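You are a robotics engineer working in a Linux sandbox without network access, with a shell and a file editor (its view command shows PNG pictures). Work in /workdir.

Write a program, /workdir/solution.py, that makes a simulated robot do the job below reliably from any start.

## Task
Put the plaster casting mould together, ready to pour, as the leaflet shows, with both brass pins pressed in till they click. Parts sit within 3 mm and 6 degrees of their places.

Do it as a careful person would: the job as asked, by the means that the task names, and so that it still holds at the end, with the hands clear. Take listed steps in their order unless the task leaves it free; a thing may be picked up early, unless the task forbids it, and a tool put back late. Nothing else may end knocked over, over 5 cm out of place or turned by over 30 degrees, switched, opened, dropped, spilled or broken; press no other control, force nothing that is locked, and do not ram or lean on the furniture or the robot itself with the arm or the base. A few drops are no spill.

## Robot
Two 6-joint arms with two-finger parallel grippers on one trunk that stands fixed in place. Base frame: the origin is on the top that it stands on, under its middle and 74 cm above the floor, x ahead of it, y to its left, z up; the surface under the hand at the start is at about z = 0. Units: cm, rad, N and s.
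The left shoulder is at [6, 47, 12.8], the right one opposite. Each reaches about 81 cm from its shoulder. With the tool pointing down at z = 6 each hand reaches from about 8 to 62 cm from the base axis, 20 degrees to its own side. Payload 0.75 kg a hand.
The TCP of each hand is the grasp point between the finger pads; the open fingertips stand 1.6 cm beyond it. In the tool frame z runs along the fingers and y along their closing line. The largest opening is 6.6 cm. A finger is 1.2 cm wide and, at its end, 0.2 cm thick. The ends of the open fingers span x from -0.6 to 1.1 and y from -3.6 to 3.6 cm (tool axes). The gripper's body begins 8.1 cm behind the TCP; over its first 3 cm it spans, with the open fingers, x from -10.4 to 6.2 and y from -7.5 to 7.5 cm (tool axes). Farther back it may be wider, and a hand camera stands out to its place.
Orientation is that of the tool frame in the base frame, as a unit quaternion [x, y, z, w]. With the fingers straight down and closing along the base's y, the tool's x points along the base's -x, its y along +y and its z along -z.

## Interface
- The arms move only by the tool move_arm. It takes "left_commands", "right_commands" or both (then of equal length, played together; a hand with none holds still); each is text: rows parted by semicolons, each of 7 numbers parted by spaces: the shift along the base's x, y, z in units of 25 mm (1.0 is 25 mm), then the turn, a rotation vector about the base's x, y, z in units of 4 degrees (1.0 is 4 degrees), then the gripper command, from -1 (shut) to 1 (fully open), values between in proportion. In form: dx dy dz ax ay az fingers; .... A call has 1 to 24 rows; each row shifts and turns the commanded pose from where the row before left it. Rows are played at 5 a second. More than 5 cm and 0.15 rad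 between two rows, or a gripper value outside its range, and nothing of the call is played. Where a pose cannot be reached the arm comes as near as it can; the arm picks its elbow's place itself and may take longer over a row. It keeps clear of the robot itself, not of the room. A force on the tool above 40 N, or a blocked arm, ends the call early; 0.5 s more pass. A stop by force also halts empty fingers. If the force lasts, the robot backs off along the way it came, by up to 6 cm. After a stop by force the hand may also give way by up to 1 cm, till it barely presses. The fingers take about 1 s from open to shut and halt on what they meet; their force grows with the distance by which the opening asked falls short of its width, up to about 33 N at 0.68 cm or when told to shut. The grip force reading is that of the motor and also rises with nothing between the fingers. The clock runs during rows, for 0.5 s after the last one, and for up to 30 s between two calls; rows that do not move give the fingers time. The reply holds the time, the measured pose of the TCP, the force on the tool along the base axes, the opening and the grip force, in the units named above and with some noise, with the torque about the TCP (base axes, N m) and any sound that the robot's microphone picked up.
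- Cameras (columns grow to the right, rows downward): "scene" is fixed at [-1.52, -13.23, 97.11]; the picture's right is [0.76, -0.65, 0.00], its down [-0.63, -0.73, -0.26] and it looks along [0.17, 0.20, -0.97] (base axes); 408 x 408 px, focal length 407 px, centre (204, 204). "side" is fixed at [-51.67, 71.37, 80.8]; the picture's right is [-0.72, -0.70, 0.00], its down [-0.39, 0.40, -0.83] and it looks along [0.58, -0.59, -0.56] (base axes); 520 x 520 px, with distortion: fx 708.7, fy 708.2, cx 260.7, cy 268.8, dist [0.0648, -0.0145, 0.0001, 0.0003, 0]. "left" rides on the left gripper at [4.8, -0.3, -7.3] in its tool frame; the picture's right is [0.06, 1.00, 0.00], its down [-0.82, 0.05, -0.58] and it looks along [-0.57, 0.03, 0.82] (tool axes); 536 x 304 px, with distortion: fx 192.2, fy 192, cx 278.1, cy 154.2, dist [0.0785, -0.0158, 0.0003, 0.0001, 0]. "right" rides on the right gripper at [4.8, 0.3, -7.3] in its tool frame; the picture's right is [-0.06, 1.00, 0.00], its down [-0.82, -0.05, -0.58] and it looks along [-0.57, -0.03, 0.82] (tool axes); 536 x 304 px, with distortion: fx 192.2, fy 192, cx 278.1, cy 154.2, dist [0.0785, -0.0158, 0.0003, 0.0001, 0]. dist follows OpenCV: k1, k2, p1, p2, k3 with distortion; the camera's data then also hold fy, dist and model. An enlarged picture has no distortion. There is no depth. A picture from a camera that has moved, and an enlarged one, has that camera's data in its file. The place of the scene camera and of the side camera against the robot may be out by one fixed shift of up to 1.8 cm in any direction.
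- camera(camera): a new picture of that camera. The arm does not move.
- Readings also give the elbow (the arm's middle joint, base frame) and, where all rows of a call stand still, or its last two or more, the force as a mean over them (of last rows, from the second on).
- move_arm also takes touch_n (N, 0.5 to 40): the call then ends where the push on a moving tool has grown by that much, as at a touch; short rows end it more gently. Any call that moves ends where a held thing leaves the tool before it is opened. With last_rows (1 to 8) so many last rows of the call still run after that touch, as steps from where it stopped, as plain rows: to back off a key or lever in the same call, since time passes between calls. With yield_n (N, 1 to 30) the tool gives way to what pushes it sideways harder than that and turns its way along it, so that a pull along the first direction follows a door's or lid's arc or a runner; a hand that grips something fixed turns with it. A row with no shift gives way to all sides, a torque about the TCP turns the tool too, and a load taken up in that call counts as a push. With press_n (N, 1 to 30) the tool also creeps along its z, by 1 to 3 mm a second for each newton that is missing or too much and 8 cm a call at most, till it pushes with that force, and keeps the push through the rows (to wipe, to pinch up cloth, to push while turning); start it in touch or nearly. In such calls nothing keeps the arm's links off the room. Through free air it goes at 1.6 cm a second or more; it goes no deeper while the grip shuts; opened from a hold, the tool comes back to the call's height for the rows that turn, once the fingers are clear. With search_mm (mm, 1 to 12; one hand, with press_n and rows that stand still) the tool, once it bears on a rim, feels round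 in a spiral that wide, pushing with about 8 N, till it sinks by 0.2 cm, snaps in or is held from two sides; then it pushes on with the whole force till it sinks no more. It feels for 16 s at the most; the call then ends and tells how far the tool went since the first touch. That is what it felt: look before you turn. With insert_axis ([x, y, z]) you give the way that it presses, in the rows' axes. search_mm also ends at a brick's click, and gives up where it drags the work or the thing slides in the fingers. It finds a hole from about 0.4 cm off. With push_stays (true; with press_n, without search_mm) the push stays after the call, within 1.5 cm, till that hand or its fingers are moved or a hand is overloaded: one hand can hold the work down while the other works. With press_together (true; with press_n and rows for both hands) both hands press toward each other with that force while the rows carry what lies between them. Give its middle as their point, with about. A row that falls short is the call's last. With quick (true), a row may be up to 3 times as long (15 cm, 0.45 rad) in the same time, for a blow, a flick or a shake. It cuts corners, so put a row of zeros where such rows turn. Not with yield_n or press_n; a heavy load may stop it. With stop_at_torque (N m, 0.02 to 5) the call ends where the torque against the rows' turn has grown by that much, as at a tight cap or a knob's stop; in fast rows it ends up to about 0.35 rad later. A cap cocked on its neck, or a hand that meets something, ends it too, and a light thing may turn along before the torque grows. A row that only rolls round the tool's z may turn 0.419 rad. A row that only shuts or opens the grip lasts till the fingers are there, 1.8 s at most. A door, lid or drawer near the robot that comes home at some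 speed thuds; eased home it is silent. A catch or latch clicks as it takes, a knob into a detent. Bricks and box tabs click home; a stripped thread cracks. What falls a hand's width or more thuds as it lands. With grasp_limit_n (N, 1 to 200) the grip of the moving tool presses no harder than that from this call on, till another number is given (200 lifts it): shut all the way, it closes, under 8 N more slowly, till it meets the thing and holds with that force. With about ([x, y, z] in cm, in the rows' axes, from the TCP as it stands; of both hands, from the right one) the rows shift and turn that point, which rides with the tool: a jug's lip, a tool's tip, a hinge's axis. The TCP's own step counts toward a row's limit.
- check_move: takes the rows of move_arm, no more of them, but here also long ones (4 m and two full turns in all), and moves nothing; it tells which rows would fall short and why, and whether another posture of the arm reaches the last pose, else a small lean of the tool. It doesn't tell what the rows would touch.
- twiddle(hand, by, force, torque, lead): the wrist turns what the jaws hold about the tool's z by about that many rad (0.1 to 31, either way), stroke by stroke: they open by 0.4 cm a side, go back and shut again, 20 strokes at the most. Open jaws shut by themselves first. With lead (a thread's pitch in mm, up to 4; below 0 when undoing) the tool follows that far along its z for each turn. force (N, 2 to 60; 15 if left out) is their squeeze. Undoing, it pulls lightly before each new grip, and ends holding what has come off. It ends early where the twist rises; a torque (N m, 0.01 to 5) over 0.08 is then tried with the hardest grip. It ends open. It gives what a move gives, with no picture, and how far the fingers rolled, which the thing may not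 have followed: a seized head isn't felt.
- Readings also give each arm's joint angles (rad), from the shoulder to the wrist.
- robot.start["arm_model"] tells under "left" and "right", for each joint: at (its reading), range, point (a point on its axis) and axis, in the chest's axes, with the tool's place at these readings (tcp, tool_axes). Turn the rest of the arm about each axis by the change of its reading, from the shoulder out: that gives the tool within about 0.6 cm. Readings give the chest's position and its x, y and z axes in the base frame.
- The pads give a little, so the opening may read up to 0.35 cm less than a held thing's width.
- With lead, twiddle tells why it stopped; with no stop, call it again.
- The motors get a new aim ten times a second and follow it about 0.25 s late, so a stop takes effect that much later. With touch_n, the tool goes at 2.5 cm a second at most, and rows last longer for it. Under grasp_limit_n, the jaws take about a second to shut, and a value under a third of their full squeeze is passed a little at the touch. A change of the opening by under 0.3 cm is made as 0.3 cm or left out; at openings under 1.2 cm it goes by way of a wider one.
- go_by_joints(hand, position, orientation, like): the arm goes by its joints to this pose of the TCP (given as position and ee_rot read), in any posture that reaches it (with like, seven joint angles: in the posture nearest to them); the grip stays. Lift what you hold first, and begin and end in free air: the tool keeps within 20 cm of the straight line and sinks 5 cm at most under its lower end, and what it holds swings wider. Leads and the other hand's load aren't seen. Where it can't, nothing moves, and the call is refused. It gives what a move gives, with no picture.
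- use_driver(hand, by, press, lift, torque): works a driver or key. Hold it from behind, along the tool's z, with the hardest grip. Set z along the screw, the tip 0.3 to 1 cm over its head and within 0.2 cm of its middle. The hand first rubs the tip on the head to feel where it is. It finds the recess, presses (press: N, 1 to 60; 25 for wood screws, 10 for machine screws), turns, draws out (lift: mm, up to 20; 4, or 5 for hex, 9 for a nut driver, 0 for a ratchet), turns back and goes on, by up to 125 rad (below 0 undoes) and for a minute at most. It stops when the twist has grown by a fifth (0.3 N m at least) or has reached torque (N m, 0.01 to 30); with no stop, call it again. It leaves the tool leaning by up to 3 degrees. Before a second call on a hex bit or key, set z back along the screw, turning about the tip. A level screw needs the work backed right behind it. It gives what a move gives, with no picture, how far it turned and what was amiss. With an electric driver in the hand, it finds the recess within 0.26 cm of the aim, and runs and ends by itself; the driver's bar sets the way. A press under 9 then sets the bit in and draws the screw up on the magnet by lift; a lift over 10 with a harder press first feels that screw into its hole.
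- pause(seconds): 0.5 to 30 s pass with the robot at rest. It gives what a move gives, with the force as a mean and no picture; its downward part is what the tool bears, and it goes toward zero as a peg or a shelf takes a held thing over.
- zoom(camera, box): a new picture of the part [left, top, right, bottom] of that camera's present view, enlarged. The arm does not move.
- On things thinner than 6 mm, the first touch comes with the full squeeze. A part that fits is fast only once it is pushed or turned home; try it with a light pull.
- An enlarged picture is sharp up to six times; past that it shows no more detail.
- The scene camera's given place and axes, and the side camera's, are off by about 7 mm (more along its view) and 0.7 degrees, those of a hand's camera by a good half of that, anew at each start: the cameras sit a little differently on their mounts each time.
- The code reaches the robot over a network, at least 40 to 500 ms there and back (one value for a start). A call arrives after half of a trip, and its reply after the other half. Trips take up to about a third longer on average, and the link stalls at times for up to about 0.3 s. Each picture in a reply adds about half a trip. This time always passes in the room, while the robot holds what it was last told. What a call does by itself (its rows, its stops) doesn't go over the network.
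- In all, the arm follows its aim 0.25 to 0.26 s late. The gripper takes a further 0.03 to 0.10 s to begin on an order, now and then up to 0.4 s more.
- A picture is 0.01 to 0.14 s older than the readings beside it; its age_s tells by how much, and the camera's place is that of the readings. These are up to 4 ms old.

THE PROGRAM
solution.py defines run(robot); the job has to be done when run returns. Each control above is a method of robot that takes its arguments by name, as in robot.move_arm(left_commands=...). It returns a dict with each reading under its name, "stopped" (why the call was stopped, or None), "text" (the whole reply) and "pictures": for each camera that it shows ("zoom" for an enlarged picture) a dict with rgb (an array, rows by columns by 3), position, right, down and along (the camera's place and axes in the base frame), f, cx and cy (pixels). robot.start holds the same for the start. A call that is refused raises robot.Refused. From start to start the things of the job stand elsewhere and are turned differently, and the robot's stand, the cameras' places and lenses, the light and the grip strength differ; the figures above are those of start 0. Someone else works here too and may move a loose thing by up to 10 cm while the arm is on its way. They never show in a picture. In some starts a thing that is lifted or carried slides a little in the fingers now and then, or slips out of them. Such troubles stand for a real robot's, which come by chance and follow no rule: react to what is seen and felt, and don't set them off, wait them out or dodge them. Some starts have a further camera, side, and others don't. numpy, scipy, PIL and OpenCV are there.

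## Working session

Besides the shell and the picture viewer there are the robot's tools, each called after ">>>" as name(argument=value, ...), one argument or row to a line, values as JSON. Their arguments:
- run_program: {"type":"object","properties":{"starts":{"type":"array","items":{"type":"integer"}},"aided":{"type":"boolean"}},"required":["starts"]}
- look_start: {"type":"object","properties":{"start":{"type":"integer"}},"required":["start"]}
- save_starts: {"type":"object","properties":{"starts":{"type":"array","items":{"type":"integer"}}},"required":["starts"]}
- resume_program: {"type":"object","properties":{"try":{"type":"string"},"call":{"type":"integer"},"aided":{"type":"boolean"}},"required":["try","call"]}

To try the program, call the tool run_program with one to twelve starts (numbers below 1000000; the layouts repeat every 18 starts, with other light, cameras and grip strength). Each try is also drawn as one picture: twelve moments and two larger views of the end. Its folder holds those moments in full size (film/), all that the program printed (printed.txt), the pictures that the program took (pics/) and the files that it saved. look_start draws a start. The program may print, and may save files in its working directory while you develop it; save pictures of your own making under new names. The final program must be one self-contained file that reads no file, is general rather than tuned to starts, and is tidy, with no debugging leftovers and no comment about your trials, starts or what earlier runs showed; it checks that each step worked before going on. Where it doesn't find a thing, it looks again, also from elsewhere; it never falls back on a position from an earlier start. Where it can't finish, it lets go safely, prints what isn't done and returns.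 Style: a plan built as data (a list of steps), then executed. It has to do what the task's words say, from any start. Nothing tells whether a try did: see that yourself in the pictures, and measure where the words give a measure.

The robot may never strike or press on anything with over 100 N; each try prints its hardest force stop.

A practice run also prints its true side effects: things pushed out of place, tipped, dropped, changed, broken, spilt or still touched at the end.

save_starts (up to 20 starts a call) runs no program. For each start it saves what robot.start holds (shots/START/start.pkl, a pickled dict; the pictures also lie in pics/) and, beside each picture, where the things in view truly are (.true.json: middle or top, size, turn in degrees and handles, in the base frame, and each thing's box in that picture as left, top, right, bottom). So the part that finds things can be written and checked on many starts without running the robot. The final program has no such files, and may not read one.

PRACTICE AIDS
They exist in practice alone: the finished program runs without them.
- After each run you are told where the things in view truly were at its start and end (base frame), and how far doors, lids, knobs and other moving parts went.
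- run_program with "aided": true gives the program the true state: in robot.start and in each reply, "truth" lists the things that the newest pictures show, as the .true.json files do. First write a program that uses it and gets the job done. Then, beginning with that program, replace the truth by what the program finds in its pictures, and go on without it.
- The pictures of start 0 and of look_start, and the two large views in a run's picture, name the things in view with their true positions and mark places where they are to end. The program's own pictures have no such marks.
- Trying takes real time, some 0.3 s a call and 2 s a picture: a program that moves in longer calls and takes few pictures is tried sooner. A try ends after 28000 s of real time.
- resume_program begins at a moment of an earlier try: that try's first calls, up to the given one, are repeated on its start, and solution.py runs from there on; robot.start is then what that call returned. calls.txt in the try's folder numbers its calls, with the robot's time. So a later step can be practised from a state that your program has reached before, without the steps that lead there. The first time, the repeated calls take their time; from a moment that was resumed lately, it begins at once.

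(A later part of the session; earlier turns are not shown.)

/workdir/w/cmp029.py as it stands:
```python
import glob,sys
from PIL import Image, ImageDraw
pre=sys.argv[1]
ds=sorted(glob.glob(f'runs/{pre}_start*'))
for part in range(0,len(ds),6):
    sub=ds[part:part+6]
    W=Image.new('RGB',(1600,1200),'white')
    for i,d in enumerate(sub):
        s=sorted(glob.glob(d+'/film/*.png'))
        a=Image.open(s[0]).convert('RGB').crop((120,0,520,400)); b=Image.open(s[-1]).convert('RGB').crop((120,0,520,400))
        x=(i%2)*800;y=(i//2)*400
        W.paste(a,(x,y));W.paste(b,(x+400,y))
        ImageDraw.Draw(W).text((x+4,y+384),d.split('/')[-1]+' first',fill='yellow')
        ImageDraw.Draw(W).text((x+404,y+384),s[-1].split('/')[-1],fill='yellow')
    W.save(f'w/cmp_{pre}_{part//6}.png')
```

>>> run_program(
  starts=[366,370,371,372,373,376,377,384,385,387,392,393],
)

```text
start 366: the program ran to its end; ended at 1540 s after 912 calls; force stops 0; side effects: none; picture: runs/033_start366/film.png
truly, at the start (base frame, cm): mould foot middle [55.5, -7.8, 2.6], turned 90.0 degrees; mould half middle [61.3, 8.2, 6.3], turned -128.0 degrees; seam clamp middle [41.6, -26.2, 3.2], turned -166.0 degrees; mould half middle [61.0, -32.7, 6.3], turned -152.0 degrees; seam clamp middle [39.9, -47.0, 0.9], turned -25.0 degrees; plaster collar middle [46.2, 10.2, 2.8], turned 0.0 degrees; slip funnel middle [39.3, -14.1, 3.6], turned 19.0 degrees; locating pin middle [35.4, -14.0, 0.6], turned 63.0 degrees; locating pin middle [43.9, 16.3, 1.8], turned 39.0 degrees; mould leaflet middle [22.6, -2.5, 13.3], turned 91.0 degrees; mould ware board middle [51.5, -7.8, 1.9], turned 90.0 degrees; blue towel middle [32.3, -54.2, 1.9], its own corners [[26.6, -62.3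, 0.1], [21.6, -47.6, 0.2], [31.1, -46.7, 2.8], [43.7, -58.5, 0.1]], 26% lying open
truly, at the end (base frame, cm): mould foot middle [55.5, -7.8, 2.6], turned 90.0 degrees; mould half middle [55.5, -11.2, 9.1], turned -90.0 degrees; seam clamp middle [50.5, -7.7, 7.8], turned -90.0 degrees; mould half middle [55.6, -4.2, 9.1], turned 90.0 degrees; seam clamp middle [60.7, -7.8, 7.8], turned -91.0 degrees; plaster collar middle [55.6, -7.8, 15.1], turned 1.0 degrees; slip funnel middle [55.6, -7.8, 17.1], turned 36.0 degrees; locating pin middle [55.4, -13.2, 4.6], turned 142.0 degrees; locating pin middle [55.5, -2.4, 4.6], turned -122.0 degrees; blue towel middle [32.3, -54.2, 1.9], its own corners [[26.6, -62.3, 0.1], [21.6, -47.6, 0.2], [31.1, -46.6, 2.8], [43.7, -58.6, 0.1]], 26% lying open; folded teal t-shirt middle [54.6, 66.8, 3.1], turned 91.0 degrees; teal t-shirt middle [38.2, 41.5, 3.5], its own corners (two of the hem, then the upper outer ends) [[46.2, 40.9, 0.2], [38.3, 38.9, 0.1], [36.4, 51.3, 0.1], [44.2, 34.1, 0.3]], the middle of its top edge [28.9, 46.7, 0.2], 18% lying open; folded teal t-shirt middle [53.7, 66.3, 1.0], turned 89.0 degrees
Looking afresh, since the pin is not where it was thought to be
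Looking afresh, since no way was found to bring the second half
Looking afresh, since no way was found to bring the second half
Looking afresh, since no way was found to bring the second half
Looking afresh, since no way was found to bring the second half
The mould is together and ready to pour.

start 370: the program ran to its end; ended at 1333 s after 744 calls; force stops 0; side effects: none; picture: runs/033_start370/film.png
truly, at the start (base frame, cm): mould foot middle [15.0, -2.5, 2.6], turned -90.0 degrees; mould half middle [2.3, -20.9, 5.7], turned 118.0 degrees; seam clamp middle [3.5, 26.7, 1.5], turned -120.0 degrees; mould half middle [16.3, 14.4, 6.3], turned 32.0 degrees; seam clamp middle [29.8, 27.5, 3.2], turned 121.0 degrees; plaster collar middle [31.5, -25.6, 2.8], turned -161.0 degrees; slip funnel middle [18.7, -24.6, 3.6], turned 27.0 degrees; locating pin middle [31.6, -18.2, 1.8], turned 119.0 degrees; locating pin middle [31.4, -12.5, 1.8], turned -141.0 degrees; mould leaflet middle [46.3, 6.6, 13.3], turned -90.0 degrees; mould ware board middle [19.0, -2.5, 1.9], turned -90.0 degrees; blue towel middle [37.7, 44.1, 1.9], its own corners [[43.4, 52.3, 0.1], [48.4, 37.6, 0.2], [38.8, 36.6, 2.9], [26.3, 48.1, 0.1]], 25% lying open
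truly, at the end (base frame, cm): mould foot middle [15.0, -2.5, 2.6], turned -90.0 degrees; mould half middle [14.9, -5.9, 9.1], turned -89.0 degrees; seam clamp middle [20.1, -2.3, 7.8], turned -89.0 degrees; mould half middle [15.0, 1.1, 9.1], turned 90.0 degrees; seam clamp middle [9.9, -2.5, 7.8], turned -90.0 degrees; plaster collar middle [15.0, -2.4, 15.1], turned -157.0 degrees; slip funnel middle [15.0, -2.3, 17.1], turned 124.0 degrees; locating pin middle [15.0, 2.9, 4.6], turned -15.0 degrees; locating pin middle [15.0, -7.9, 4.6], turned -54.0 degrees; teal t-shirt middle [31.8, -51.5, 3.5], its own corners (two of the hem, then the upper outer ends) [[23.8, -50.9, 0.2], [31.7, -48.9, 0.1], [33.6, -61.3, 0.1], [25.8, -44.1, 0.3]], the middle of its top edge [41.1, -56.7, 0.2], 18% lying open; blue towel middle [37.7, 44.1, 1.9], its own corners [[43.4, 52.3, 0.1], [48.4, 37.6, 0.2], [38.8, 36.6, 2.9], [26.3, 48.1, 0.1]], 25% lying open
Looking afresh, since the left arm was stopped: stopped in row 12 (left hand): the held thing left the tool; the commanded pose is now the measured one
The mould is together and ready to pour.

start 371: the program ran to its end; ended at 1182 s after 700 calls; force stops 0; side effects: none; picture: runs/033_start371/film.png
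truly, at the start (base frame, cm): mould foot middle [15.0, -2.5, 2.6], turned -90.0 degrees; mould half middle [20.7, -23.6, 6.3], turned -58.0 degrees; seam clamp middle [31.6, 22.8, 3.2], turned -75.0 degrees; mould half middle [17.5, 27.5, 6.3], turned 136.0 degrees; seam clamp middle [1.6, 24.9, 0.9], turned -102.0 degrees; plaster collar middle [33.5, -24.5, 2.4], turned -2.0 degrees; slip funnel middle [34.9, -12.1, 1.8], turned -153.0 degrees; locating pin middle [7.0, -12.4, 1.8], turned -162.0 degrees; locating pin middle [33.1, -1.3, 0.6], turned 2.0 degrees; mould leaflet middle [48.4, -8.1, 13.3], turned -91.0 degrees; mould ware board middle [19.0, -2.5, 1.9], turned -90.0 degrees; blue towel middle [37.7, 44.1, 1.9], its own corners [[43.4, 52.3, 0.1], [48.4, 37.6, 0.2], [38.8, 36.6, 2.9], [26.3, 48.1, 0.1]], 25% lying open
truly, at the end (base frame, cm): mould foot middle [15.0, -2.5, 2.6], turned -90.0 degrees; mould half middle [14.9, -5.9, 9.1], turned -90.0 degrees; seam clamp middle [9.9, -2.5, 7.8], turned 89.0 degrees; mould half middle [15.0, 1.1, 9.1], turned 91.0 degrees; seam clamp middle [20.1, -2.3, 7.8], turned -89.0 degrees; plaster collar middle [14.9, -2.4, 15.1], turned -169.0 degrees; slip funnel middle [14.9, -2.4, 17.1], turned -70.0 degrees; locating pin middle [15.0, 3.0, 4.6], turned -14.0 degrees; teal t-shirt middle [31.8, -51.5, 3.5], its own corners (two of the hem, then the upper outer ends) [[23.8, -50.9, 0.2], [31.7, -48.9, 0.1], [33.6, -61.3, 0.1], [25.8, -44.2, 0.3]], the middle of its top edge [41.1, -56.7, 0.2], 18% lying open; blue towel middle [37.7, 44.1, 1.9], its own corners [[43.4, 52.3, 0.1], [48.4, 37.6, 0.2], [38.8, 36.6, 2.9], [26.3, 48.1, 0.1]], 25% lying open; folded teal t-shirt middle [15.5, -76.8, 3.1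], turned -89.0 degrees; folded teal t-shirt middle [16.3, -76.3, 1.0], turned -91.0 degrees
The mould is together and ready to pour.

start 372: the program ran to its end; ended at 1320 s after 720 calls; force stops 0; side effects: none; picture: runs/033_start372/film.png
truly, at the start (base frame, cm): mould foot middle [17.0, 2.4, 2.6], turned -13.0 degrees; mould half middle [14.4, -25.6, 6.3], turned 96.0 degrees; seam clamp middle [29.6, 19.8, 3.2], turned -125.0 degrees; mould half middle [19.4, 19.1, 6.3], turned 11.0 degrees; seam clamp middle [13.2, 34.3, 1.6], turned 122.0 degrees; plaster collar middle [27.0, -21.5, 2.8], turned -90.0 degrees; slip funnel middle [18.4, -16.5, 3.6], turned -73.0 degrees; locating pin middle [27.6, -15.0, 1.8], turned -141.0 degrees; locating pin middle [4.1, -12.4, 0.6], turned -171.0 degrees; mould ware board middle [19.0, -2.5, 1.9], turned -90.0 degrees; mould leaflet middle [46.2, -12.6, 13.3], turned -92.0 degrees; blue towel middle [37.7, 44.1, 1.9], its own corners [[43.4, 52.3, 0.1], [48.4, 37.6, 0.2], [38.8, 36.6, 2.9], [26.3, 48.1, 0.1]], 25% lying open
truly, at the end (base frame, cm): mould foot middle [16.9, 2.5, 2.6], turned -13.0 degrees; mould half middle [13.5, 3.3, 9.1], turned 167.0 degrees; seam clamp middle [15.7, -2.6, 7.8], turned 168.0 degrees; mould half middle [20.3, 1.7, 9.1], turned -13.0 degrees; seam clamp middle [18.1, 7.5, 7.8], turned -14.0 degrees; plaster collar middle [16.9, 2.5, 15.1], turned 172.0 degrees; slip funnel middle [16.9, 2.5, 17.1], turned -114.0 degrees; locating pin middle [22.2, 1.3, 4.6], turned -91.0 degrees; locating pin middle [11.7, 3.7, 4.6], turned -12.0 degrees; teal t-shirt middle [31.8, -51.5, 3.5], its own corners (two of the hem, then the upper outer ends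) [[23.8, -50.9, 0.2], [31.7, -48.9, 0.1], [33.6, -61.3, 0.1], [25.8, -44.1, 0.3]], the middle of its top edge [41.1, -56.7, 0.2], 18% lying open; blue towel middle [37.7, 44.1, 1.9], its own corners [[43.4, 52.3, 0.1], [48.4, 37.6, 0.2], [38.8, 36.6, 2.9], [26.3, 48.1, 0.1]], 25% lying open; folded teal t-shirt middle [15.5, -76.8, 3.1], turned -89.0 degrees; folded teal t-shirt middle [16.4, -76.3, 1.0], turned -91.0 degrees
Looking afresh, since the pin is not where it was thought to be
Looking afresh, since the pin is not where it was thought to be
Looking afresh, since the left arm was stopped: it fell short
The mould is together and ready to pour.

start 373: the program ran to its end; ended at 1052 s after 628 calls; force stops 0; side effects: none; picture: runs/033_start373/film.png
truly, at the start (base frame, cm): mould foot middle [15.8, -2.3, 2.6], turned -91.0 degrees; mould half middle [14.6, -24.8, 6.3], turned -91.0 degrees; seam clamp middle [30.4, 22.8, 3.2], turned 54.0 degrees; mould half middle [16.6, 23.6, 6.3], turned 124.0 degrees; seam clamp middle [4.2, 12.0, 1.6], turned -162.0 degrees; plaster collar middle [11.1, -16.1, 2.8], turned 102.0 degrees; slip funnel middle [33.7, -10.1, 2.5], turned -98.0 degrees; locating pin middle [22.8, -14.4, 1.8], turned 67.0 degrees; locating pin middle [16.4, -17.1, 1.8], turned -128.0 degrees; mould leaflet middle [48.4, -4.3, 13.3], turned -93.0 degrees; mould ware board middle [19.8, -2.3, 1.9], turned -91.0 degrees; blue towel middle [37.7, 44.1, 1.9], its own corners [[43.4, 52.3, 0.1], [48.4, 37.6, 0.2], [38.8, 36.6, 2.9], [26.3, 48.1, 0.1]], 25% lying open
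truly, at the end (base frame, cm): mould foot middle [15.8, -2.3, 2.6], turned -91.0 degrees; mould half middle [15.7, -5.7, 9.1], turned -90.0 degrees; seam clamp middle [10.7, -2.2, 7.8], turned -91.0 degrees; mould half middle [15.8, 1.3, 9.1], turned 89.0 degrees; seam clamp middle [20.9, -2.3, 7.8], turned -91.0 degrees; plaster collar middle [15.7, -2.2, 15.1], turned 120.0 degrees; slip funnel middle [15.8, -2.2, 17.1], turned -22.0 degrees; locating pin middle [15.8, 3.1, 4.6], turned -29.0 degrees; locating pin middle [15.7, -7.7, 4.6], turned 88.0 degrees; teal t-shirt middle [31.8, -51.5, 3.5], its own corners (two of the hem, then the upper outer ends) [[23.8, -50.9, 0.2], [31.7, -48.9, 0.1], [33.6, -61.3, 0.1], [25.8, -44.2, 0.3]], the middle of its top edge [41.1, -56.7, 0.2], 18% lying open; blue towel middle [37.7, 44.1, 1.9], its own corners [[43.4, 52.3, 0.1], [48.4, 37.6, 0.2], [38.8, 36.6, 2.9], [26.3, 48.1, 0.1]], 25% lying open; folded teal t-shirt middle [15.5, -76.8, 3.1], turned -89.0 degrees; folded teal t-shirt middle [16.3, -76.3, 1.0], turned -91.0 degrees
The mould is together and ready to pour.

start 376: the program ran to its end; ended at 977 s after 586 calls; force stops 0; side effects: none; picture: runs/033_start376/film.png
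truly, at the start (base frame, cm): mould foot middle [15.0, -2.5, 2.6], turned -90.0 degrees; mould half middle [12.0, -26.8, 6.3], turned 15.0 degrees; seam clamp middle [11.5, 12.9, 3.2], turned 112.0 degrees; mould half middle [8.1, 26.1, 6.3], turned -57.0 degrees; seam clamp middle [22.9, 33.5, 2.0], turned 99.0 degrees; plaster collar middle [29.7, -22.5, 2.8], turned 138.0 degrees; slip funnel middle [14.8, -15.1, 3.6], turned -172.0 degrees; locating pin middle [20.2, -15.2, 1.8], turned 171.0 degrees; locating pin middle [21.0, -24.6, 1.8], turned 153.0 degrees; mould leaflet middle [47.7, -5.8, 13.3], turned -93.0 degrees; mould ware board middle [19.0, -2.5, 1.9], turned -90.0 degrees; blue towel middle [37.7, 44.1, 1.9], its own corners [[43.4, 52.3, 0.1], [48.4, 37.6, 0.2], [38.8, 36.6, 2.9], [26.3, 48.1, 0.1]], 25% lying open; teal t-shirt middle [31.8, -51.5, 3.5], its own corners (two of the hem, then the upper outer ends) [[23.8, -50.9, 0.2], [31.7, -48.9, 0.1], [33.6, -61.3, 0.1], [25.8, -44.1, 0.3]], the middle of its top edge [41.1, -56.7, 0.2], 18% lying open
truly, at the end (base frame, cm): mould foot middle [15.0, -2.5, 2.6], turned -90.0 degrees; mould half middle [14.9, -6.0, 9.1], turned -90.0 degrees; seam clamp middle [20.1, -2.5, 7.8], turned 90.0 degrees; mould half middle [15.0, 1.0, 9.1], turned 90.0 degrees; seam clamp middle [10.0, -2.5, 7.8], turned -92.0 degrees; plaster collar middle [15.1, -2.5, 15.1], turned -121.0 degrees; slip funnel middle [15.1, -2.6, 17.1], turned -135.0 degrees; locating pin middle [15.0, -7.9, 4.6], turned -73.0 degrees; locating pin middle [15.0, 2.9, 4.6], turned -2.0 degrees; teal t-shirt middle [31.8, -51.5, 3.5], its own corners (two of the hem, then the upper outer ends) [[23.8, -50.9, 0.2], [31.7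, -48.9, 0.1], [33.6, -61.3, 0.1], [25.8, -44.1, 0.3]], the middle of its top edge [41.1, -56.7, 0.2], 18% lying open; blue towel middle [37.7, 44.1, 1.9], its own corners [[43.4, 52.3, 0.1], [48.4, 37.6, 0.2], [38.8, 36.6, 2.9], [26.3, 48.1, 0.1]], 25% lying open
Looking afresh, since the pin is not where it was thought to be
Looking afresh, since the fingertips did not meet the pin
The mould is together and ready to pour.

start 377: the program ran to its end; ended at 1000 s after 567 calls; force stops 0; side effects: none; picture: runs/033_start377/film.png
truly, at the start (base frame, cm): mould foot middle [15.0, -2.5, 2.6], turned -90.0 degrees; mould half middle [18.0, -25.6, 6.3], turned -82.0 degrees; seam clamp middle [27.9, 35.3, 1.6], turned 82.0 degrees; mould half middle [2.2, 23.5, 5.7], turned 126.0 degrees; seam clamp middle [20.1, 13.0, 3.2], turned -129.0 degrees; plaster collar middle [31.8, -24.6, 2.8], turned 105.0 degrees; slip funnel middle [33.0, -7.0, 2.5], turned 93.0 degrees; locating pin middle [32.5, -15.2, 1.6], turned 24.0 degrees; locating pin middle [20.6, -18.8, 1.8], turned -176.0 degrees; mould leaflet middle [49.4, 2.9, 13.3], turned -91.0 degrees; mould ware board middle [19.0, -2.5, 1.9], turned -90.0 degrees; blue towel middle [37.7, 44.1, 1.9], its own corners [[43.4, 52.3, 0.1], [48.4, 37.6, 0.2], [38.8, 36.6, 2.9], [26.3, 48.1, 0.1]], 25% lying open; teal t-shirt middle [31.8, -51.5, 3.5], its own corners (two of the hem, then the upper outer ends) [[23.8, -50.9, 0.2], [31.7, -48.9, 0.1], [33.6, -61.3, 0.1], [25.8, -44.1, 0.3]], the middle of its top edge [41.1, -56.7, 0.2], 18% lying open
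truly, at the end (base frame, cm): mould foot middle [15.0, -2.4, 2.6], turned -90.0 degrees; mould half middle [14.9, -5.8, 9.1], turned -90.0 degrees; seam clamp middle [20.1, -2.3, 7.8], turned 91.0 degrees; mould half middle [14.9, 1.2, 9.1], turned 90.0 degrees; seam clamp middle [9.9, -2.3, 7.8], turned -90.0 degrees; plaster collar middle [14.9, -2.4, 15.1], turned -47.0 degrees; slip funnel middle [14.9, -2.4, 17.1], turned -73.0 degrees; locating pin middle [15.0, -7.8, 4.6], turned 55.0 degrees; locating pin middle [15.0, 3.0, 4.6], turned -27.0 degrees; teal t-shirt middle [31.8, -51.5, 3.5], its own corners (two of the hem, then the upper outer ends) [[23.8, -50.9, 0.2], [31.7, -48.9, 0.1], [33.6, -61.3, 0.1], [25.8, -44.1, 0.3]], the middle of its top edge [41.1, -56.7, 0.2], 18% lying open; blue towel middle [37.7, 44.1, 1.9], its own corners [[43.4, 52.3, 0.1], [48.4, 37.6, 0.2], [38.8, 36.6, 2.9], [26.3, 48.1, 0.1]], 25% lying open
Looking afresh, since the pin is not where it was thought to be
Looking afresh, since the pin is not where it was thought to be
Looking afresh, since no way was found to bring the second pin
The mould is together and ready to pour.

start 384: the program ran to its end; ended at 1700 s after 977 calls; force stops 0; side effects: none; picture: runs/033_start384/film.png
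truly, at the start (base frame, cm): mould foot middle [55.5, -7.8, 2.6], turned 90.0 degrees; mould half middle [61.3, 8.2, 6.3], turned -128.0 degrees; seam clamp middle [41.6, -26.2, 3.2], turned -166.0 degrees; mould half middle [61.0, -32.7, 6.3], turned -152.0 degrees; seam clamp middle [39.9, -47.0, 0.9], turned -25.0 degrees; plaster collar middle [46.2, 10.2, 2.8], turned 0.0 degrees; slip funnel middle [39.3, -14.1, 3.6], turned 19.0 degrees; locating pin middle [35.4, -14.0, 0.6], turned 63.0 degrees; locating pin middle [43.9, 16.3, 1.8], turned 39.0 degrees; mould leaflet middle [22.6, -2.5, 13.3], turned 91.0 degrees; blue towel middle [32.3, -54.2, 1.9], its own corners [[26.6, -62.3, 0.1], [21.6, -47.6, 0.2], [31.1, -46.7, 2.8], [43.7, -58.5, 0.1]], 26% lying open; mould ware board middle [51.5, -7.8, 1.9], turned 90.0 degrees; teal t-shirt middle [38.2, 41.5, 3.5], its own corners (two of the hem, then the upper outer ends) [[46.2, 40.9, 0.2], [38.3, 38.9, 0.1], [36.4, 51.3, 0.1], [44.2, 34.1, 0.3]], the middle of its top edge [28.9, 46.7, 0.2], 18% lying open
truly, at the end (base frame, cm): mould foot middle [55.5, -7.8, 2.6], turned 90.0 degrees; mould half middle [55.5, -11.4, 9.1], turned -90.0 degrees; seam clamp middle [50.4, -7.8, 7.8], turned -91.0 degrees; mould half middle [55.6, -4.4, 9.1], turned 90.0 degrees; seam clamp middle [60.6, -7.9, 7.8], turned -92.0 degrees; plaster collar middle [55.6, -8.0, 15.1], turned -1.0 degrees; slip funnel middle [55.6, -8.0, 17.1], turned 113.0 degrees; locating pin middle [55.4, -13.2, 4.6], turned 138.0 degrees; locating pin middle [55.5, -2.4, 4.6], turned 134.0 degrees; blue towel middle [32.3, -54.2, 1.9], its own corners [[26.6, -62.3, 0.1], [21.6, -47.6, 0.2], [31.0, -46.6, 2.8], [43.7, -58.6,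 0.2]], 26% lying open; folded teal t-shirt middle [54.6, 66.8, 3.1], turned 91.0 degrees; teal t-shirt middle [38.2, 41.5, 3.5], its own corners (two of the hem, then the upper outer ends) [[46.2, 40.9, 0.2], [38.3, 38.9, 0.1], [36.4, 51.3, 0.1], [44.2, 34.1, 0.3]], the middle of its top edge [28.9, 46.7, 0.2], 18% lying open; folded teal t-shirt middle [53.7, 66.3, 1.0], turned 89.0 degrees
Looking afresh, since the right arm was stopped: stopped in row 6 (right hand): the held thing left the tool; the commanded pose is now the measured one
Looking afresh, since no way was found to bring the second half
Looking afresh, since no way was found to bring the second half
Looking afresh, since the right arm was stopped: stopped in row 9 (right hand): the held thing left the tool; the commanded pose is now the measured one
Looking afresh, since the left arm was stopped: stopped in row 13 (left hand): the held thing left the tool; the commanded pose is now the measured one
The mould is together and ready to pour.

start 385: the program ran to its end; ended at 1595 s after 827 calls; force stops 0; side effects: none; picture: runs/033_start385/film.png
truly, at the start (base frame, cm): mould foot middle [55.8, -6.4, 2.6], turned 89.0 degrees; mould half middle [69.2, 11.7, 5.6], turned -59.0 degrees; seam clamp middle [52.8, -22.8, 3.2], turned -52.0 degrees; mould half middle [63.7, -30.4, 6.3], turned -88.0 degrees; seam clamp middle [39.7, -44.5, 1.6], turned -84.0 degrees; plaster collar middle [52.8, 7.6, 2.8], turned 3.0 degrees; slip funnel middle [41.4, 9.0, 3.6], turned -98.0 degrees; locating pin middle [46.7, -11.7, 1.8], turned -23.0 degrees; locating pin middle [42.2, -13.2, 3.4], turned 89.0 degrees; mould leaflet middle [24.5, -1.0, 13.3], turned 83.0 degrees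; mould ware board middle [51.8, -6.3, 1.9], turned 89.0 degrees; blue towel middle [32.2, -54.1, 1.9], its own corners [[26.6, -62.3, 0.1], [21.6, -47.6, 0.2], [31.2, -46.6, 2.9], [43.7, -58.1, 0.1]], 25% lying open
truly, at the end (base frame, cm): mould foot middle [55.8, -6.4, 2.6], turned 89.0 degrees; mould half middle [55.7, -9.9, 9.1], turned -92.0 degrees; seam clamp middle [50.6, -6.2, 7.8], turned -92.0 degrees; mould half middle [55.9, -2.9, 9.1], turned 88.0 degrees; seam clamp middle [61.0, -6.5, 7.8], turned 87.0 degrees; plaster collar middle [55.7, -6.5, 15.1], turned 21.0 degrees; slip funnel middle [55.8, -6.4, 17.1], turned -169.0 degrees; locating pin middle [55.7, -11.8, 4.6], turned -151.0 degrees; locating pin middle [55.9, -1.0, 4.6], turned 14.0 degrees; blue towel middle [32.2, -54.1, 1.9], its own corners [[26.6, -62.3, 0.1], [21.6, -47.6, 0.2], [31.2, -46.6, 2.9], [43.7, -58.1, 0.1]], 25% lying open; teal t-shirt middle [38.2, 41.5, 3.5], its own corners (two of the hem, then the upper outer ends) [[46.2, 40.9, 0.2], [38.3, 38.9, 0.1], [36.4, 51.3, 0.1], [44.2, 34.1, 0.3]], the middle of its top edge [28.9, 46.7, 0.2], 18% lying open; folded teal t-shirt middle [54.6, 66.8, 3.1], turned 91.0 degrees; folded teal t-shirt middle [53.7, 66.3, 1.0], turned 89.0 degrees
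Looking afresh, since the right arm was stopped: stopped in row 3 (right hand): the held thing left the tool; the commanded pose is now the measured one
Looking afresh, since something is in the way of the left hand
The mould is together and ready to pour.

start 387: the program ran to its end; ended at 1531 s after 900 calls; force stops 0; side effects: none; picture: runs/033_start387/film.png
truly, at the start (base frame, cm): mould foot middle [56.9, -7.4, 2.6], turned 88.0 degrees; mould half middle [65.3, 17.4, 6.3], turned 0.0 degrees; seam clamp middle [40.6, -38.0, 3.2], turned -16.0 degrees; mould half middle [46.4, -29.0, 6.3], turned -134.0 degrees; seam clamp middle [59.5, -39.9, 3.2], turned -164.0 degrees; plaster collar middle [67.8, 5.1, 2.4], turned 95.0 degrees; slip funnel middle [50.6, 12.4, 3.6], turned -4.0 degrees; locating pin middle [41.1, 14.9, 1.8], turned 44.0 degrees; locating pin middle [39.0, -3.7, 0.6], turned 177.0 degrees; folded teal t-shirt middle [54.6, 66.8, 3.1], turned 91.0 degrees; folded teal t-shirt middle [53.7, 66.3, 1.0], turned 89.0 degrees; teal t-shirt middle [38.2, 41.5, 3.5], its own corners (two of the hem, then the upper outer ends) [[46.2, 40.9, 0.2], [38.3, 38.9, 0.1], [36.4, 51.3, 0.1], [44.2, 34.1, 0.3]], the middle of its top edge [28.9, 46.7, 0.2], 18% lying open; blue towel middle [32.2, -54.1, 1.9], its own corners [[26.6, -62.3, 0.1], [21.6, -47.6, 0.2], [31.2, -46.6, 2.9], [43.7, -58.1, 0.1]], 25% lying open; mould leaflet middle [23.0, 2.0, 13.3], turned 90.0 degrees; mould ware board middle [52.9, -7.2, 1.9], turned 88.0 degrees
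truly, at the end (base frame, cm): mould foot middle [56.9, -7.3, 2.6], turned 88.0 degrees; mould half middle [56.7, -10.8, 9.1], turned -93.0 degrees; seam clamp middle [51.8, -7.0, 7.8], turned -93.0 degrees; mould half middle [57.1, -3.8, 9.1], turned 87.0 degrees; seam clamp middle [62.1, -7.6, 7.8], turned -93.0 degrees; plaster collar middle [57.0, -7.2, 15.1], turned 81.0 degrees; slip funnel middle [57.0, -7.3, 17.1], turned 20.0 degrees; locating pin middle [57.1, -1.9, 4.6], turned 105.0 degrees; locating pin middle [56.7, -12.7, 4.6], turned 166.0 degrees; blue towel middle [32.2, -54.1, 1.9], its own corners [[26.6, -62.3, 0.1], [21.6, -47.6, 0.2], [31.2, -46.6, 2.9], [43.7, -58.1, 0.1]], 25% lying open; folded teal t-shirt middle [54.6, 66.8, 3.1], turned 91.0 degrees; teal t-shirt middle [38.2, 41.5, 3.5], its own corners (two of the hem, then the upper outer ends) [[46.2, 40.9, 0.2], [38.3, 38.9, 0.1], [36.4, 51.3, 0.1], [44.2, 34.1, 0.3]], the middle of its top edge [28.9, 46.7, 0.2], 18% lying open; folded teal t-shirt middle [53.7, 66.3, 1.0], turned 89.0 degrees
Looking afresh, since the half is not where it was thought to be
Looking afresh, since the right arm was stopped: stopped in row 6 (right hand): the held thing left the tool; the commanded pose is now the measured one
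Looking afresh, since the right arm was stopped: stopped in row 7 (right hand): the held thing left the tool; the commanded pose is now the measured one
Looking afresh, since the right arm was stopped: stopped in row 8 (right hand): the held thing left the tool; the commanded pose is now the measured one
The mould is together and ready to pour.

start 392: the program ran to its end; ended at 1310 s after 754 calls; force stops 0; side effects: none; picture: runs/033_start392/film.png
truly, at the start (base frame, cm): mould foot middle [55.6, -8.0, 2.6], turned 90.0 degrees; mould half middle [61.6, 14.9, 6.3], turned -37.0 degrees; seam clamp middle [43.5, -38.8, 3.2], turned -117.0 degrees; mould half middle [52.9, -26.2, 6.3], turned 82.0 degrees; seam clamp middle [41.4, -29.4, 3.2], turned 47.0 degrees; plaster collar middle [43.0, 16.5, 2.8], turned -94.0 degrees; slip funnel middle [50.8, 12.3, 3.6], turned -85.0 degrees; locating pin middle [41.2, -3.8, 1.8], turned -71.0 degrees; locating pin middle [38.9, -7.1, 1.8], turned 38.0 degrees; folded teal t-shirt middle [54.6, 66.8, 3.1], turned 91.0 degrees; folded teal t-shirt middle [53.7, 66.3, 1.0], turned 89.0 degrees; mould leaflet middle [25.2, -0.6, 13.3], turned 90.0 degrees; teal t-shirt middle [38.2, 41.5, 3.5], its own corners (two of the hem, then the upper outer ends) [[46.2, 40.9, 0.2], [38.3, 38.9, 0.1], [36.4, 51.3, 0.1], [44.2, 34.1, 0.3]], the middle of its top edge [28.9, 46.7, 0.2], 18% lying open; mould ware board middle [51.6, -8.0, 1.9], turned 90.0 degrees; blue towel middle [32.2, -54.1, 1.9], its own corners [[26.6, -62.3, 0.1], [21.6, -47.6, 0.2], [31.2, -46.6, 2.9], [43.7, -58.1, 0.1]], 25% lying open
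truly, at the end (base frame, cm): mould foot middle [55.6, -8.0, 2.6], turned 89.0 degrees; mould half middle [55.5, -11.6, 9.1], turned -91.0 degrees; seam clamp middle [50.3, -8.0, 7.8], turned 89.0 degrees; mould half middle [55.7, -4.5, 9.1], turned 90.0 degrees; seam clamp middle [60.6, -8.1, 7.8], turned 90.0 degrees; plaster collar middle [55.7, -8.1, 15.1], turned -31.0 degrees; slip funnel middle [55.7, -8.0, 17.1], turned -68.0 degrees; locating pin middle [55.7, -2.6, 4.6], turned -81.0 degrees; locating pin middle [55.5, -13.4, 4.6], turned -156.0 degrees; blue towel middle [32.2, -54.1, 1.9], its own corners [[26.6, -62.3, 0.1], [21.6, -47.6, 0.2], [31.2, -46.6, 2.9], [43.7, -58.1, 0.1]], 25% lying open; folded teal t-shirt middle [54.6, 66.8, 3.1], turned 91.0 degrees; teal t-shirt middle [38.2, 41.5, 3.5], its own corners (two of the hem, then the upper outer ends) [[46.2, 40.9, 0.2], [38.3, 38.9, 0.1], [36.4, 51.3, 0.1], [44.2, 34.1, 0.3]], the middle of its top edge [28.9, 46.7, 0.2], 18% lying open; folded teal t-shirt middle [53.7, 66.3, 1.0], turned 89.0 degrees
Looking afresh, since the right arm was stopped: it fell short
The mould is together and ready to pour.

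start 393: the program ran to its end; ended at 1617 s after 878 calls; force stops 0; side effects: none; picture: runs/033_start393/film.png
truly, at the start (base frame, cm): mould foot middle [55.5, -8.7, 2.6], turned 87.0 degrees; mould half middle [57.6, 16.6, 6.3], turned 34.0 degrees; seam clamp middle [49.8, -26.8, 3.2], turned -97.0 degrees; mould half middle [60.2, -41.0, 6.3], turned -90.0 degrees; seam clamp middle [54.7, -31.2, 3.2], turned 58.0 degrees; plaster collar middle [62.0, 4.3, 2.8], turned -127.0 degrees; slip funnel middle [44.8, 7.0, 3.6], turned -162.0 degrees; locating pin middle [51.2, 1.6, 1.8], turned -35.0 degrees; locating pin middle [45.8, -11.5, 1.8], turned -44.0 degrees; mould leaflet middle [21.8, -11.6, 13.3], turned 99.0 degrees; mould ware board middle [51.5, -8.5, 1.9], turned 87.0 degrees; blue towel middle [32.2, -54.1, 1.9], its own corners [[26.6, -62.3, 0.1], [21.6, -47.6, 0.2], [31.2, -46.6, 2.9], [43.7, -58.1, 0.1]], 25% lying open; teal t-shirt middle [38.2, 41.5, 3.5], its own corners (two of the hem, then the upper outer ends) [[46.2, 40.9, 0.2], [38.3, 38.9, 0.1], [36.4, 51.3, 0.1], [44.2, 34.1, 0.3]], the middle of its top edge [28.9, 46.7, 0.2], 18% lying open
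truly, at the end (base frame, cm): mould foot middle [56.1, -8.4, 2.6], turned 84.0 degrees; mould half middle [55.7, -11.9, 9.1], turned -95.0 degrees; seam clamp middle [61.3, -9.0, 7.8], turned -95.0 degrees; mould half middle [56.4, -5.0, 9.1], turned 85.0 degrees; seam clamp middle [50.9, -8.0, 7.8], turned 85.0 degrees; plaster collar middle [56.1, -8.5, 15.1], turned -106.0 degrees; slip funnel middle [56.1, -8.5, 17.1], turned 119.0 degrees; locating pin middle [55.5, -13.8, 4.6], turned 161.0 degrees; locating pin middle [56.6, -3.1, 4.6], turned -147.0 degrees; blue towel middle [32.2, -54.1, 1.9], its own corners [[26.6, -62.3, 0.1], [21.6, -47.6, 0.2], [31.2, -46.6, 2.9], [43.7, -58.1, 0.1]], 25% lying open; folded teal t-shirt middle [54.6, 66.8, 3.1], turned 91.0 degrees; teal t-shirt middle [38.2, 41.5, 3.5], its own corners (two of the hem, then the upper outer ends) [[46.2, 40.9, 0.2], [38.3, 38.9, 0.1], [36.4, 51.3, 0.1], [44.2, 34.1, 0.3]], the middle of its top edge [28.9, 46.7, 0.2], 18% lying open; folded teal t-shirt middle [53.7, 66.3, 1.0], turned 89.0 degrees
Looking afresh, since the right arm was stopped: stopped in row 7 (right hand): the held thing left the tool; the commanded pose is now the measured one
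The mould is together and ready to pour.
```

```bash
cd /workdir; cp solution.py w/final033.py; cp -r src src_033; python3 w/cmp029.py 033
cat > w/fits033.py <<'E'
import numpy as np
R={366:((55.5,-7.8,90),[(55.5,-11.2,-90),(55.6,-4.2,90)],[(50.5,-7.7,-90),(60.7,-7.8,-91)],[(55.6,-7.8),(55.6,-7.8)]),
370:((15,-2.5,-90),[(14.9,-5.9,-89),(15,1.1,90)],[(20.1,-2.3,-89),(9.9,-2.5,-90)],[(15,-2.4),(15,-2.3)]),
371:((15,-2.5,-90),[(14.9,-5.9,-90),(15,1.1,91)],[(9.9,-2.5,89),(20.1,-2.3,-89)],[(14.9,-2.4),(14.9,-2.4)]),
372:((16.9,2.5,-13),[(13.5,3.3,167),(20.3,1.7,-13)],[(15.7,-2.6,168),(18.1,7.5,-14)],[(16.9,2.5),(16.9,2.5)]),
373:((15.8,-2.3,-91),[(15.7,-5.7,-90),(15.8,1.3,89)],[(10.7,-2.2,-91),(20.9,-2.3,-91)],[(15.7,-2.2),(15.8,-2.2)]),
376:((15,-2.5,-90),[(14.9,-6,-90),(15,1,90)],[(20.1,-2.5,90),(10,-2.5,-92)],[(15.1,-2.5),(15.1,-2.6)]),
377:((15,-2.4,-90),[(14.9,-5.8,-90),(14.9,1.2,90)],[(20.1,-2.3,91),(9.9,-2.3,-90)],[(14.9,-2.4),(14.9,-2.4)]),
384:((55.5,-7.8,90),[(55.5,-11.4,-90),(55.6,-4.4,90)],[(50.4,-7.8,-91),(60.6,-7.9,-92)],[(55.6,-8),(55.6,-8)]),
385:((55.8,-6.4,89),[(55.7,-9.9,-92),(55.9,-2.9,88)],[(50.6,-6.2,-92),(61,-6.5,87)],[(55.7,-6.5),(55.8,-6.4)]),
387:((56.9,-7.3,88),[(56.7,-10.8,-93),(57.1,-3.8,87)],[(51.8,-7,-93),(62.1,-7.6,-93)],[(57,-7.2),(57,-7.3)]),
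392:((55.6,-8,89),[(55.5,-11.6,-91),(55.7,-4.5,90)],[(50.3,-8,89),(60.6,-8.1,90)],[(55.7,-8.1),(55.7,-8)]),
393:((56.1,-8.4,84),[(55.7,-11.9,-95),(56.4,-5,85)],[(61.3,-9,-95),(50.9,-8,85)],[(56.1,-8.5),(56.1,-8.5)])}
for s,(f,h,c,t) in R.items():
    a=np.radians(f[2]); u=np.array([np.cos(a),np.sin(a)]); v=np.array([-u[1],u[0]]); o=np.array(f[:2])
    d=[min(np.linalg.norm(np.array(p[:2])-o-k*w) for k in(1,-1)) for ps,w in((h,3.5*u),(c,5.15*v),(t,0*u)) for p in ps]
    print(s,'worst mm',round(10*max(d),1),'worst deg',max(abs((p[2]-f[2]+90)%180-90) for p in h+c))
E
python3 w/fits033.py; grep -c "held thing left" runs/033*/printed.txt; ls runs/033_start371/pics | grep png | tail -22 | tr '\n' ' '; ls runs/033_start371/film
```

```text
366 worst mm 1.8 worst deg 1
370 worst mm 2.1 worst deg 1
371 worst mm 2.1 worst deg 1
372 worst mm 0.9 worst deg 1
373 worst mm 1.4 worst deg 1
376 worst mm 1.5 worst deg 2
377 worst mm 1.4 worst deg 1
384 worst mm 2.2 worst deg 2
385 worst mm 1.4 worst deg 2
387 worst mm 1.4 worst deg 1
392 worst mm 1.8 worst deg 1
393 worst mm 1.6 worst deg 1
runs/033_start366/printed.txt:0
runs/033_start370/printed.txt:1
runs/033_start371/printed.txt:0
runs/033_start372/printed.txt:0
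runs/033_start373/printed.txt:0
runs/033_start376/printed.txt:0
runs/033_start377/printed.txt:0
runs/033_start384/printed.txt:3
runs/033_start385/printed.txt:1
runs/033_start387/printed.txt:3
runs/033_start392/printed.txt:0
runs/033_start393/printed.txt:1
675_right.png 692_right.png 693_zoom.png 694_zoom.png 698_right.png 700_right.png 714_right.png 718_right.png 719_zoom.png 720_zoom.png 722_right.png 725_right.png 745_right.png 746_zoom.png 747_zoom.png 750_scene.png 751_zoom.png 752_zoom.png 753_zoom.png 754_zoom.png 755_zoom.png 756_zoom.png 00_0s.png
01_60s.png
02_97s.png
03_158s.png
04_224s.png
05_309s.png
06_425s.png
07_583s.png
08_759s.png
09_938s.png
10_1097s.png
11_1182s.png
```

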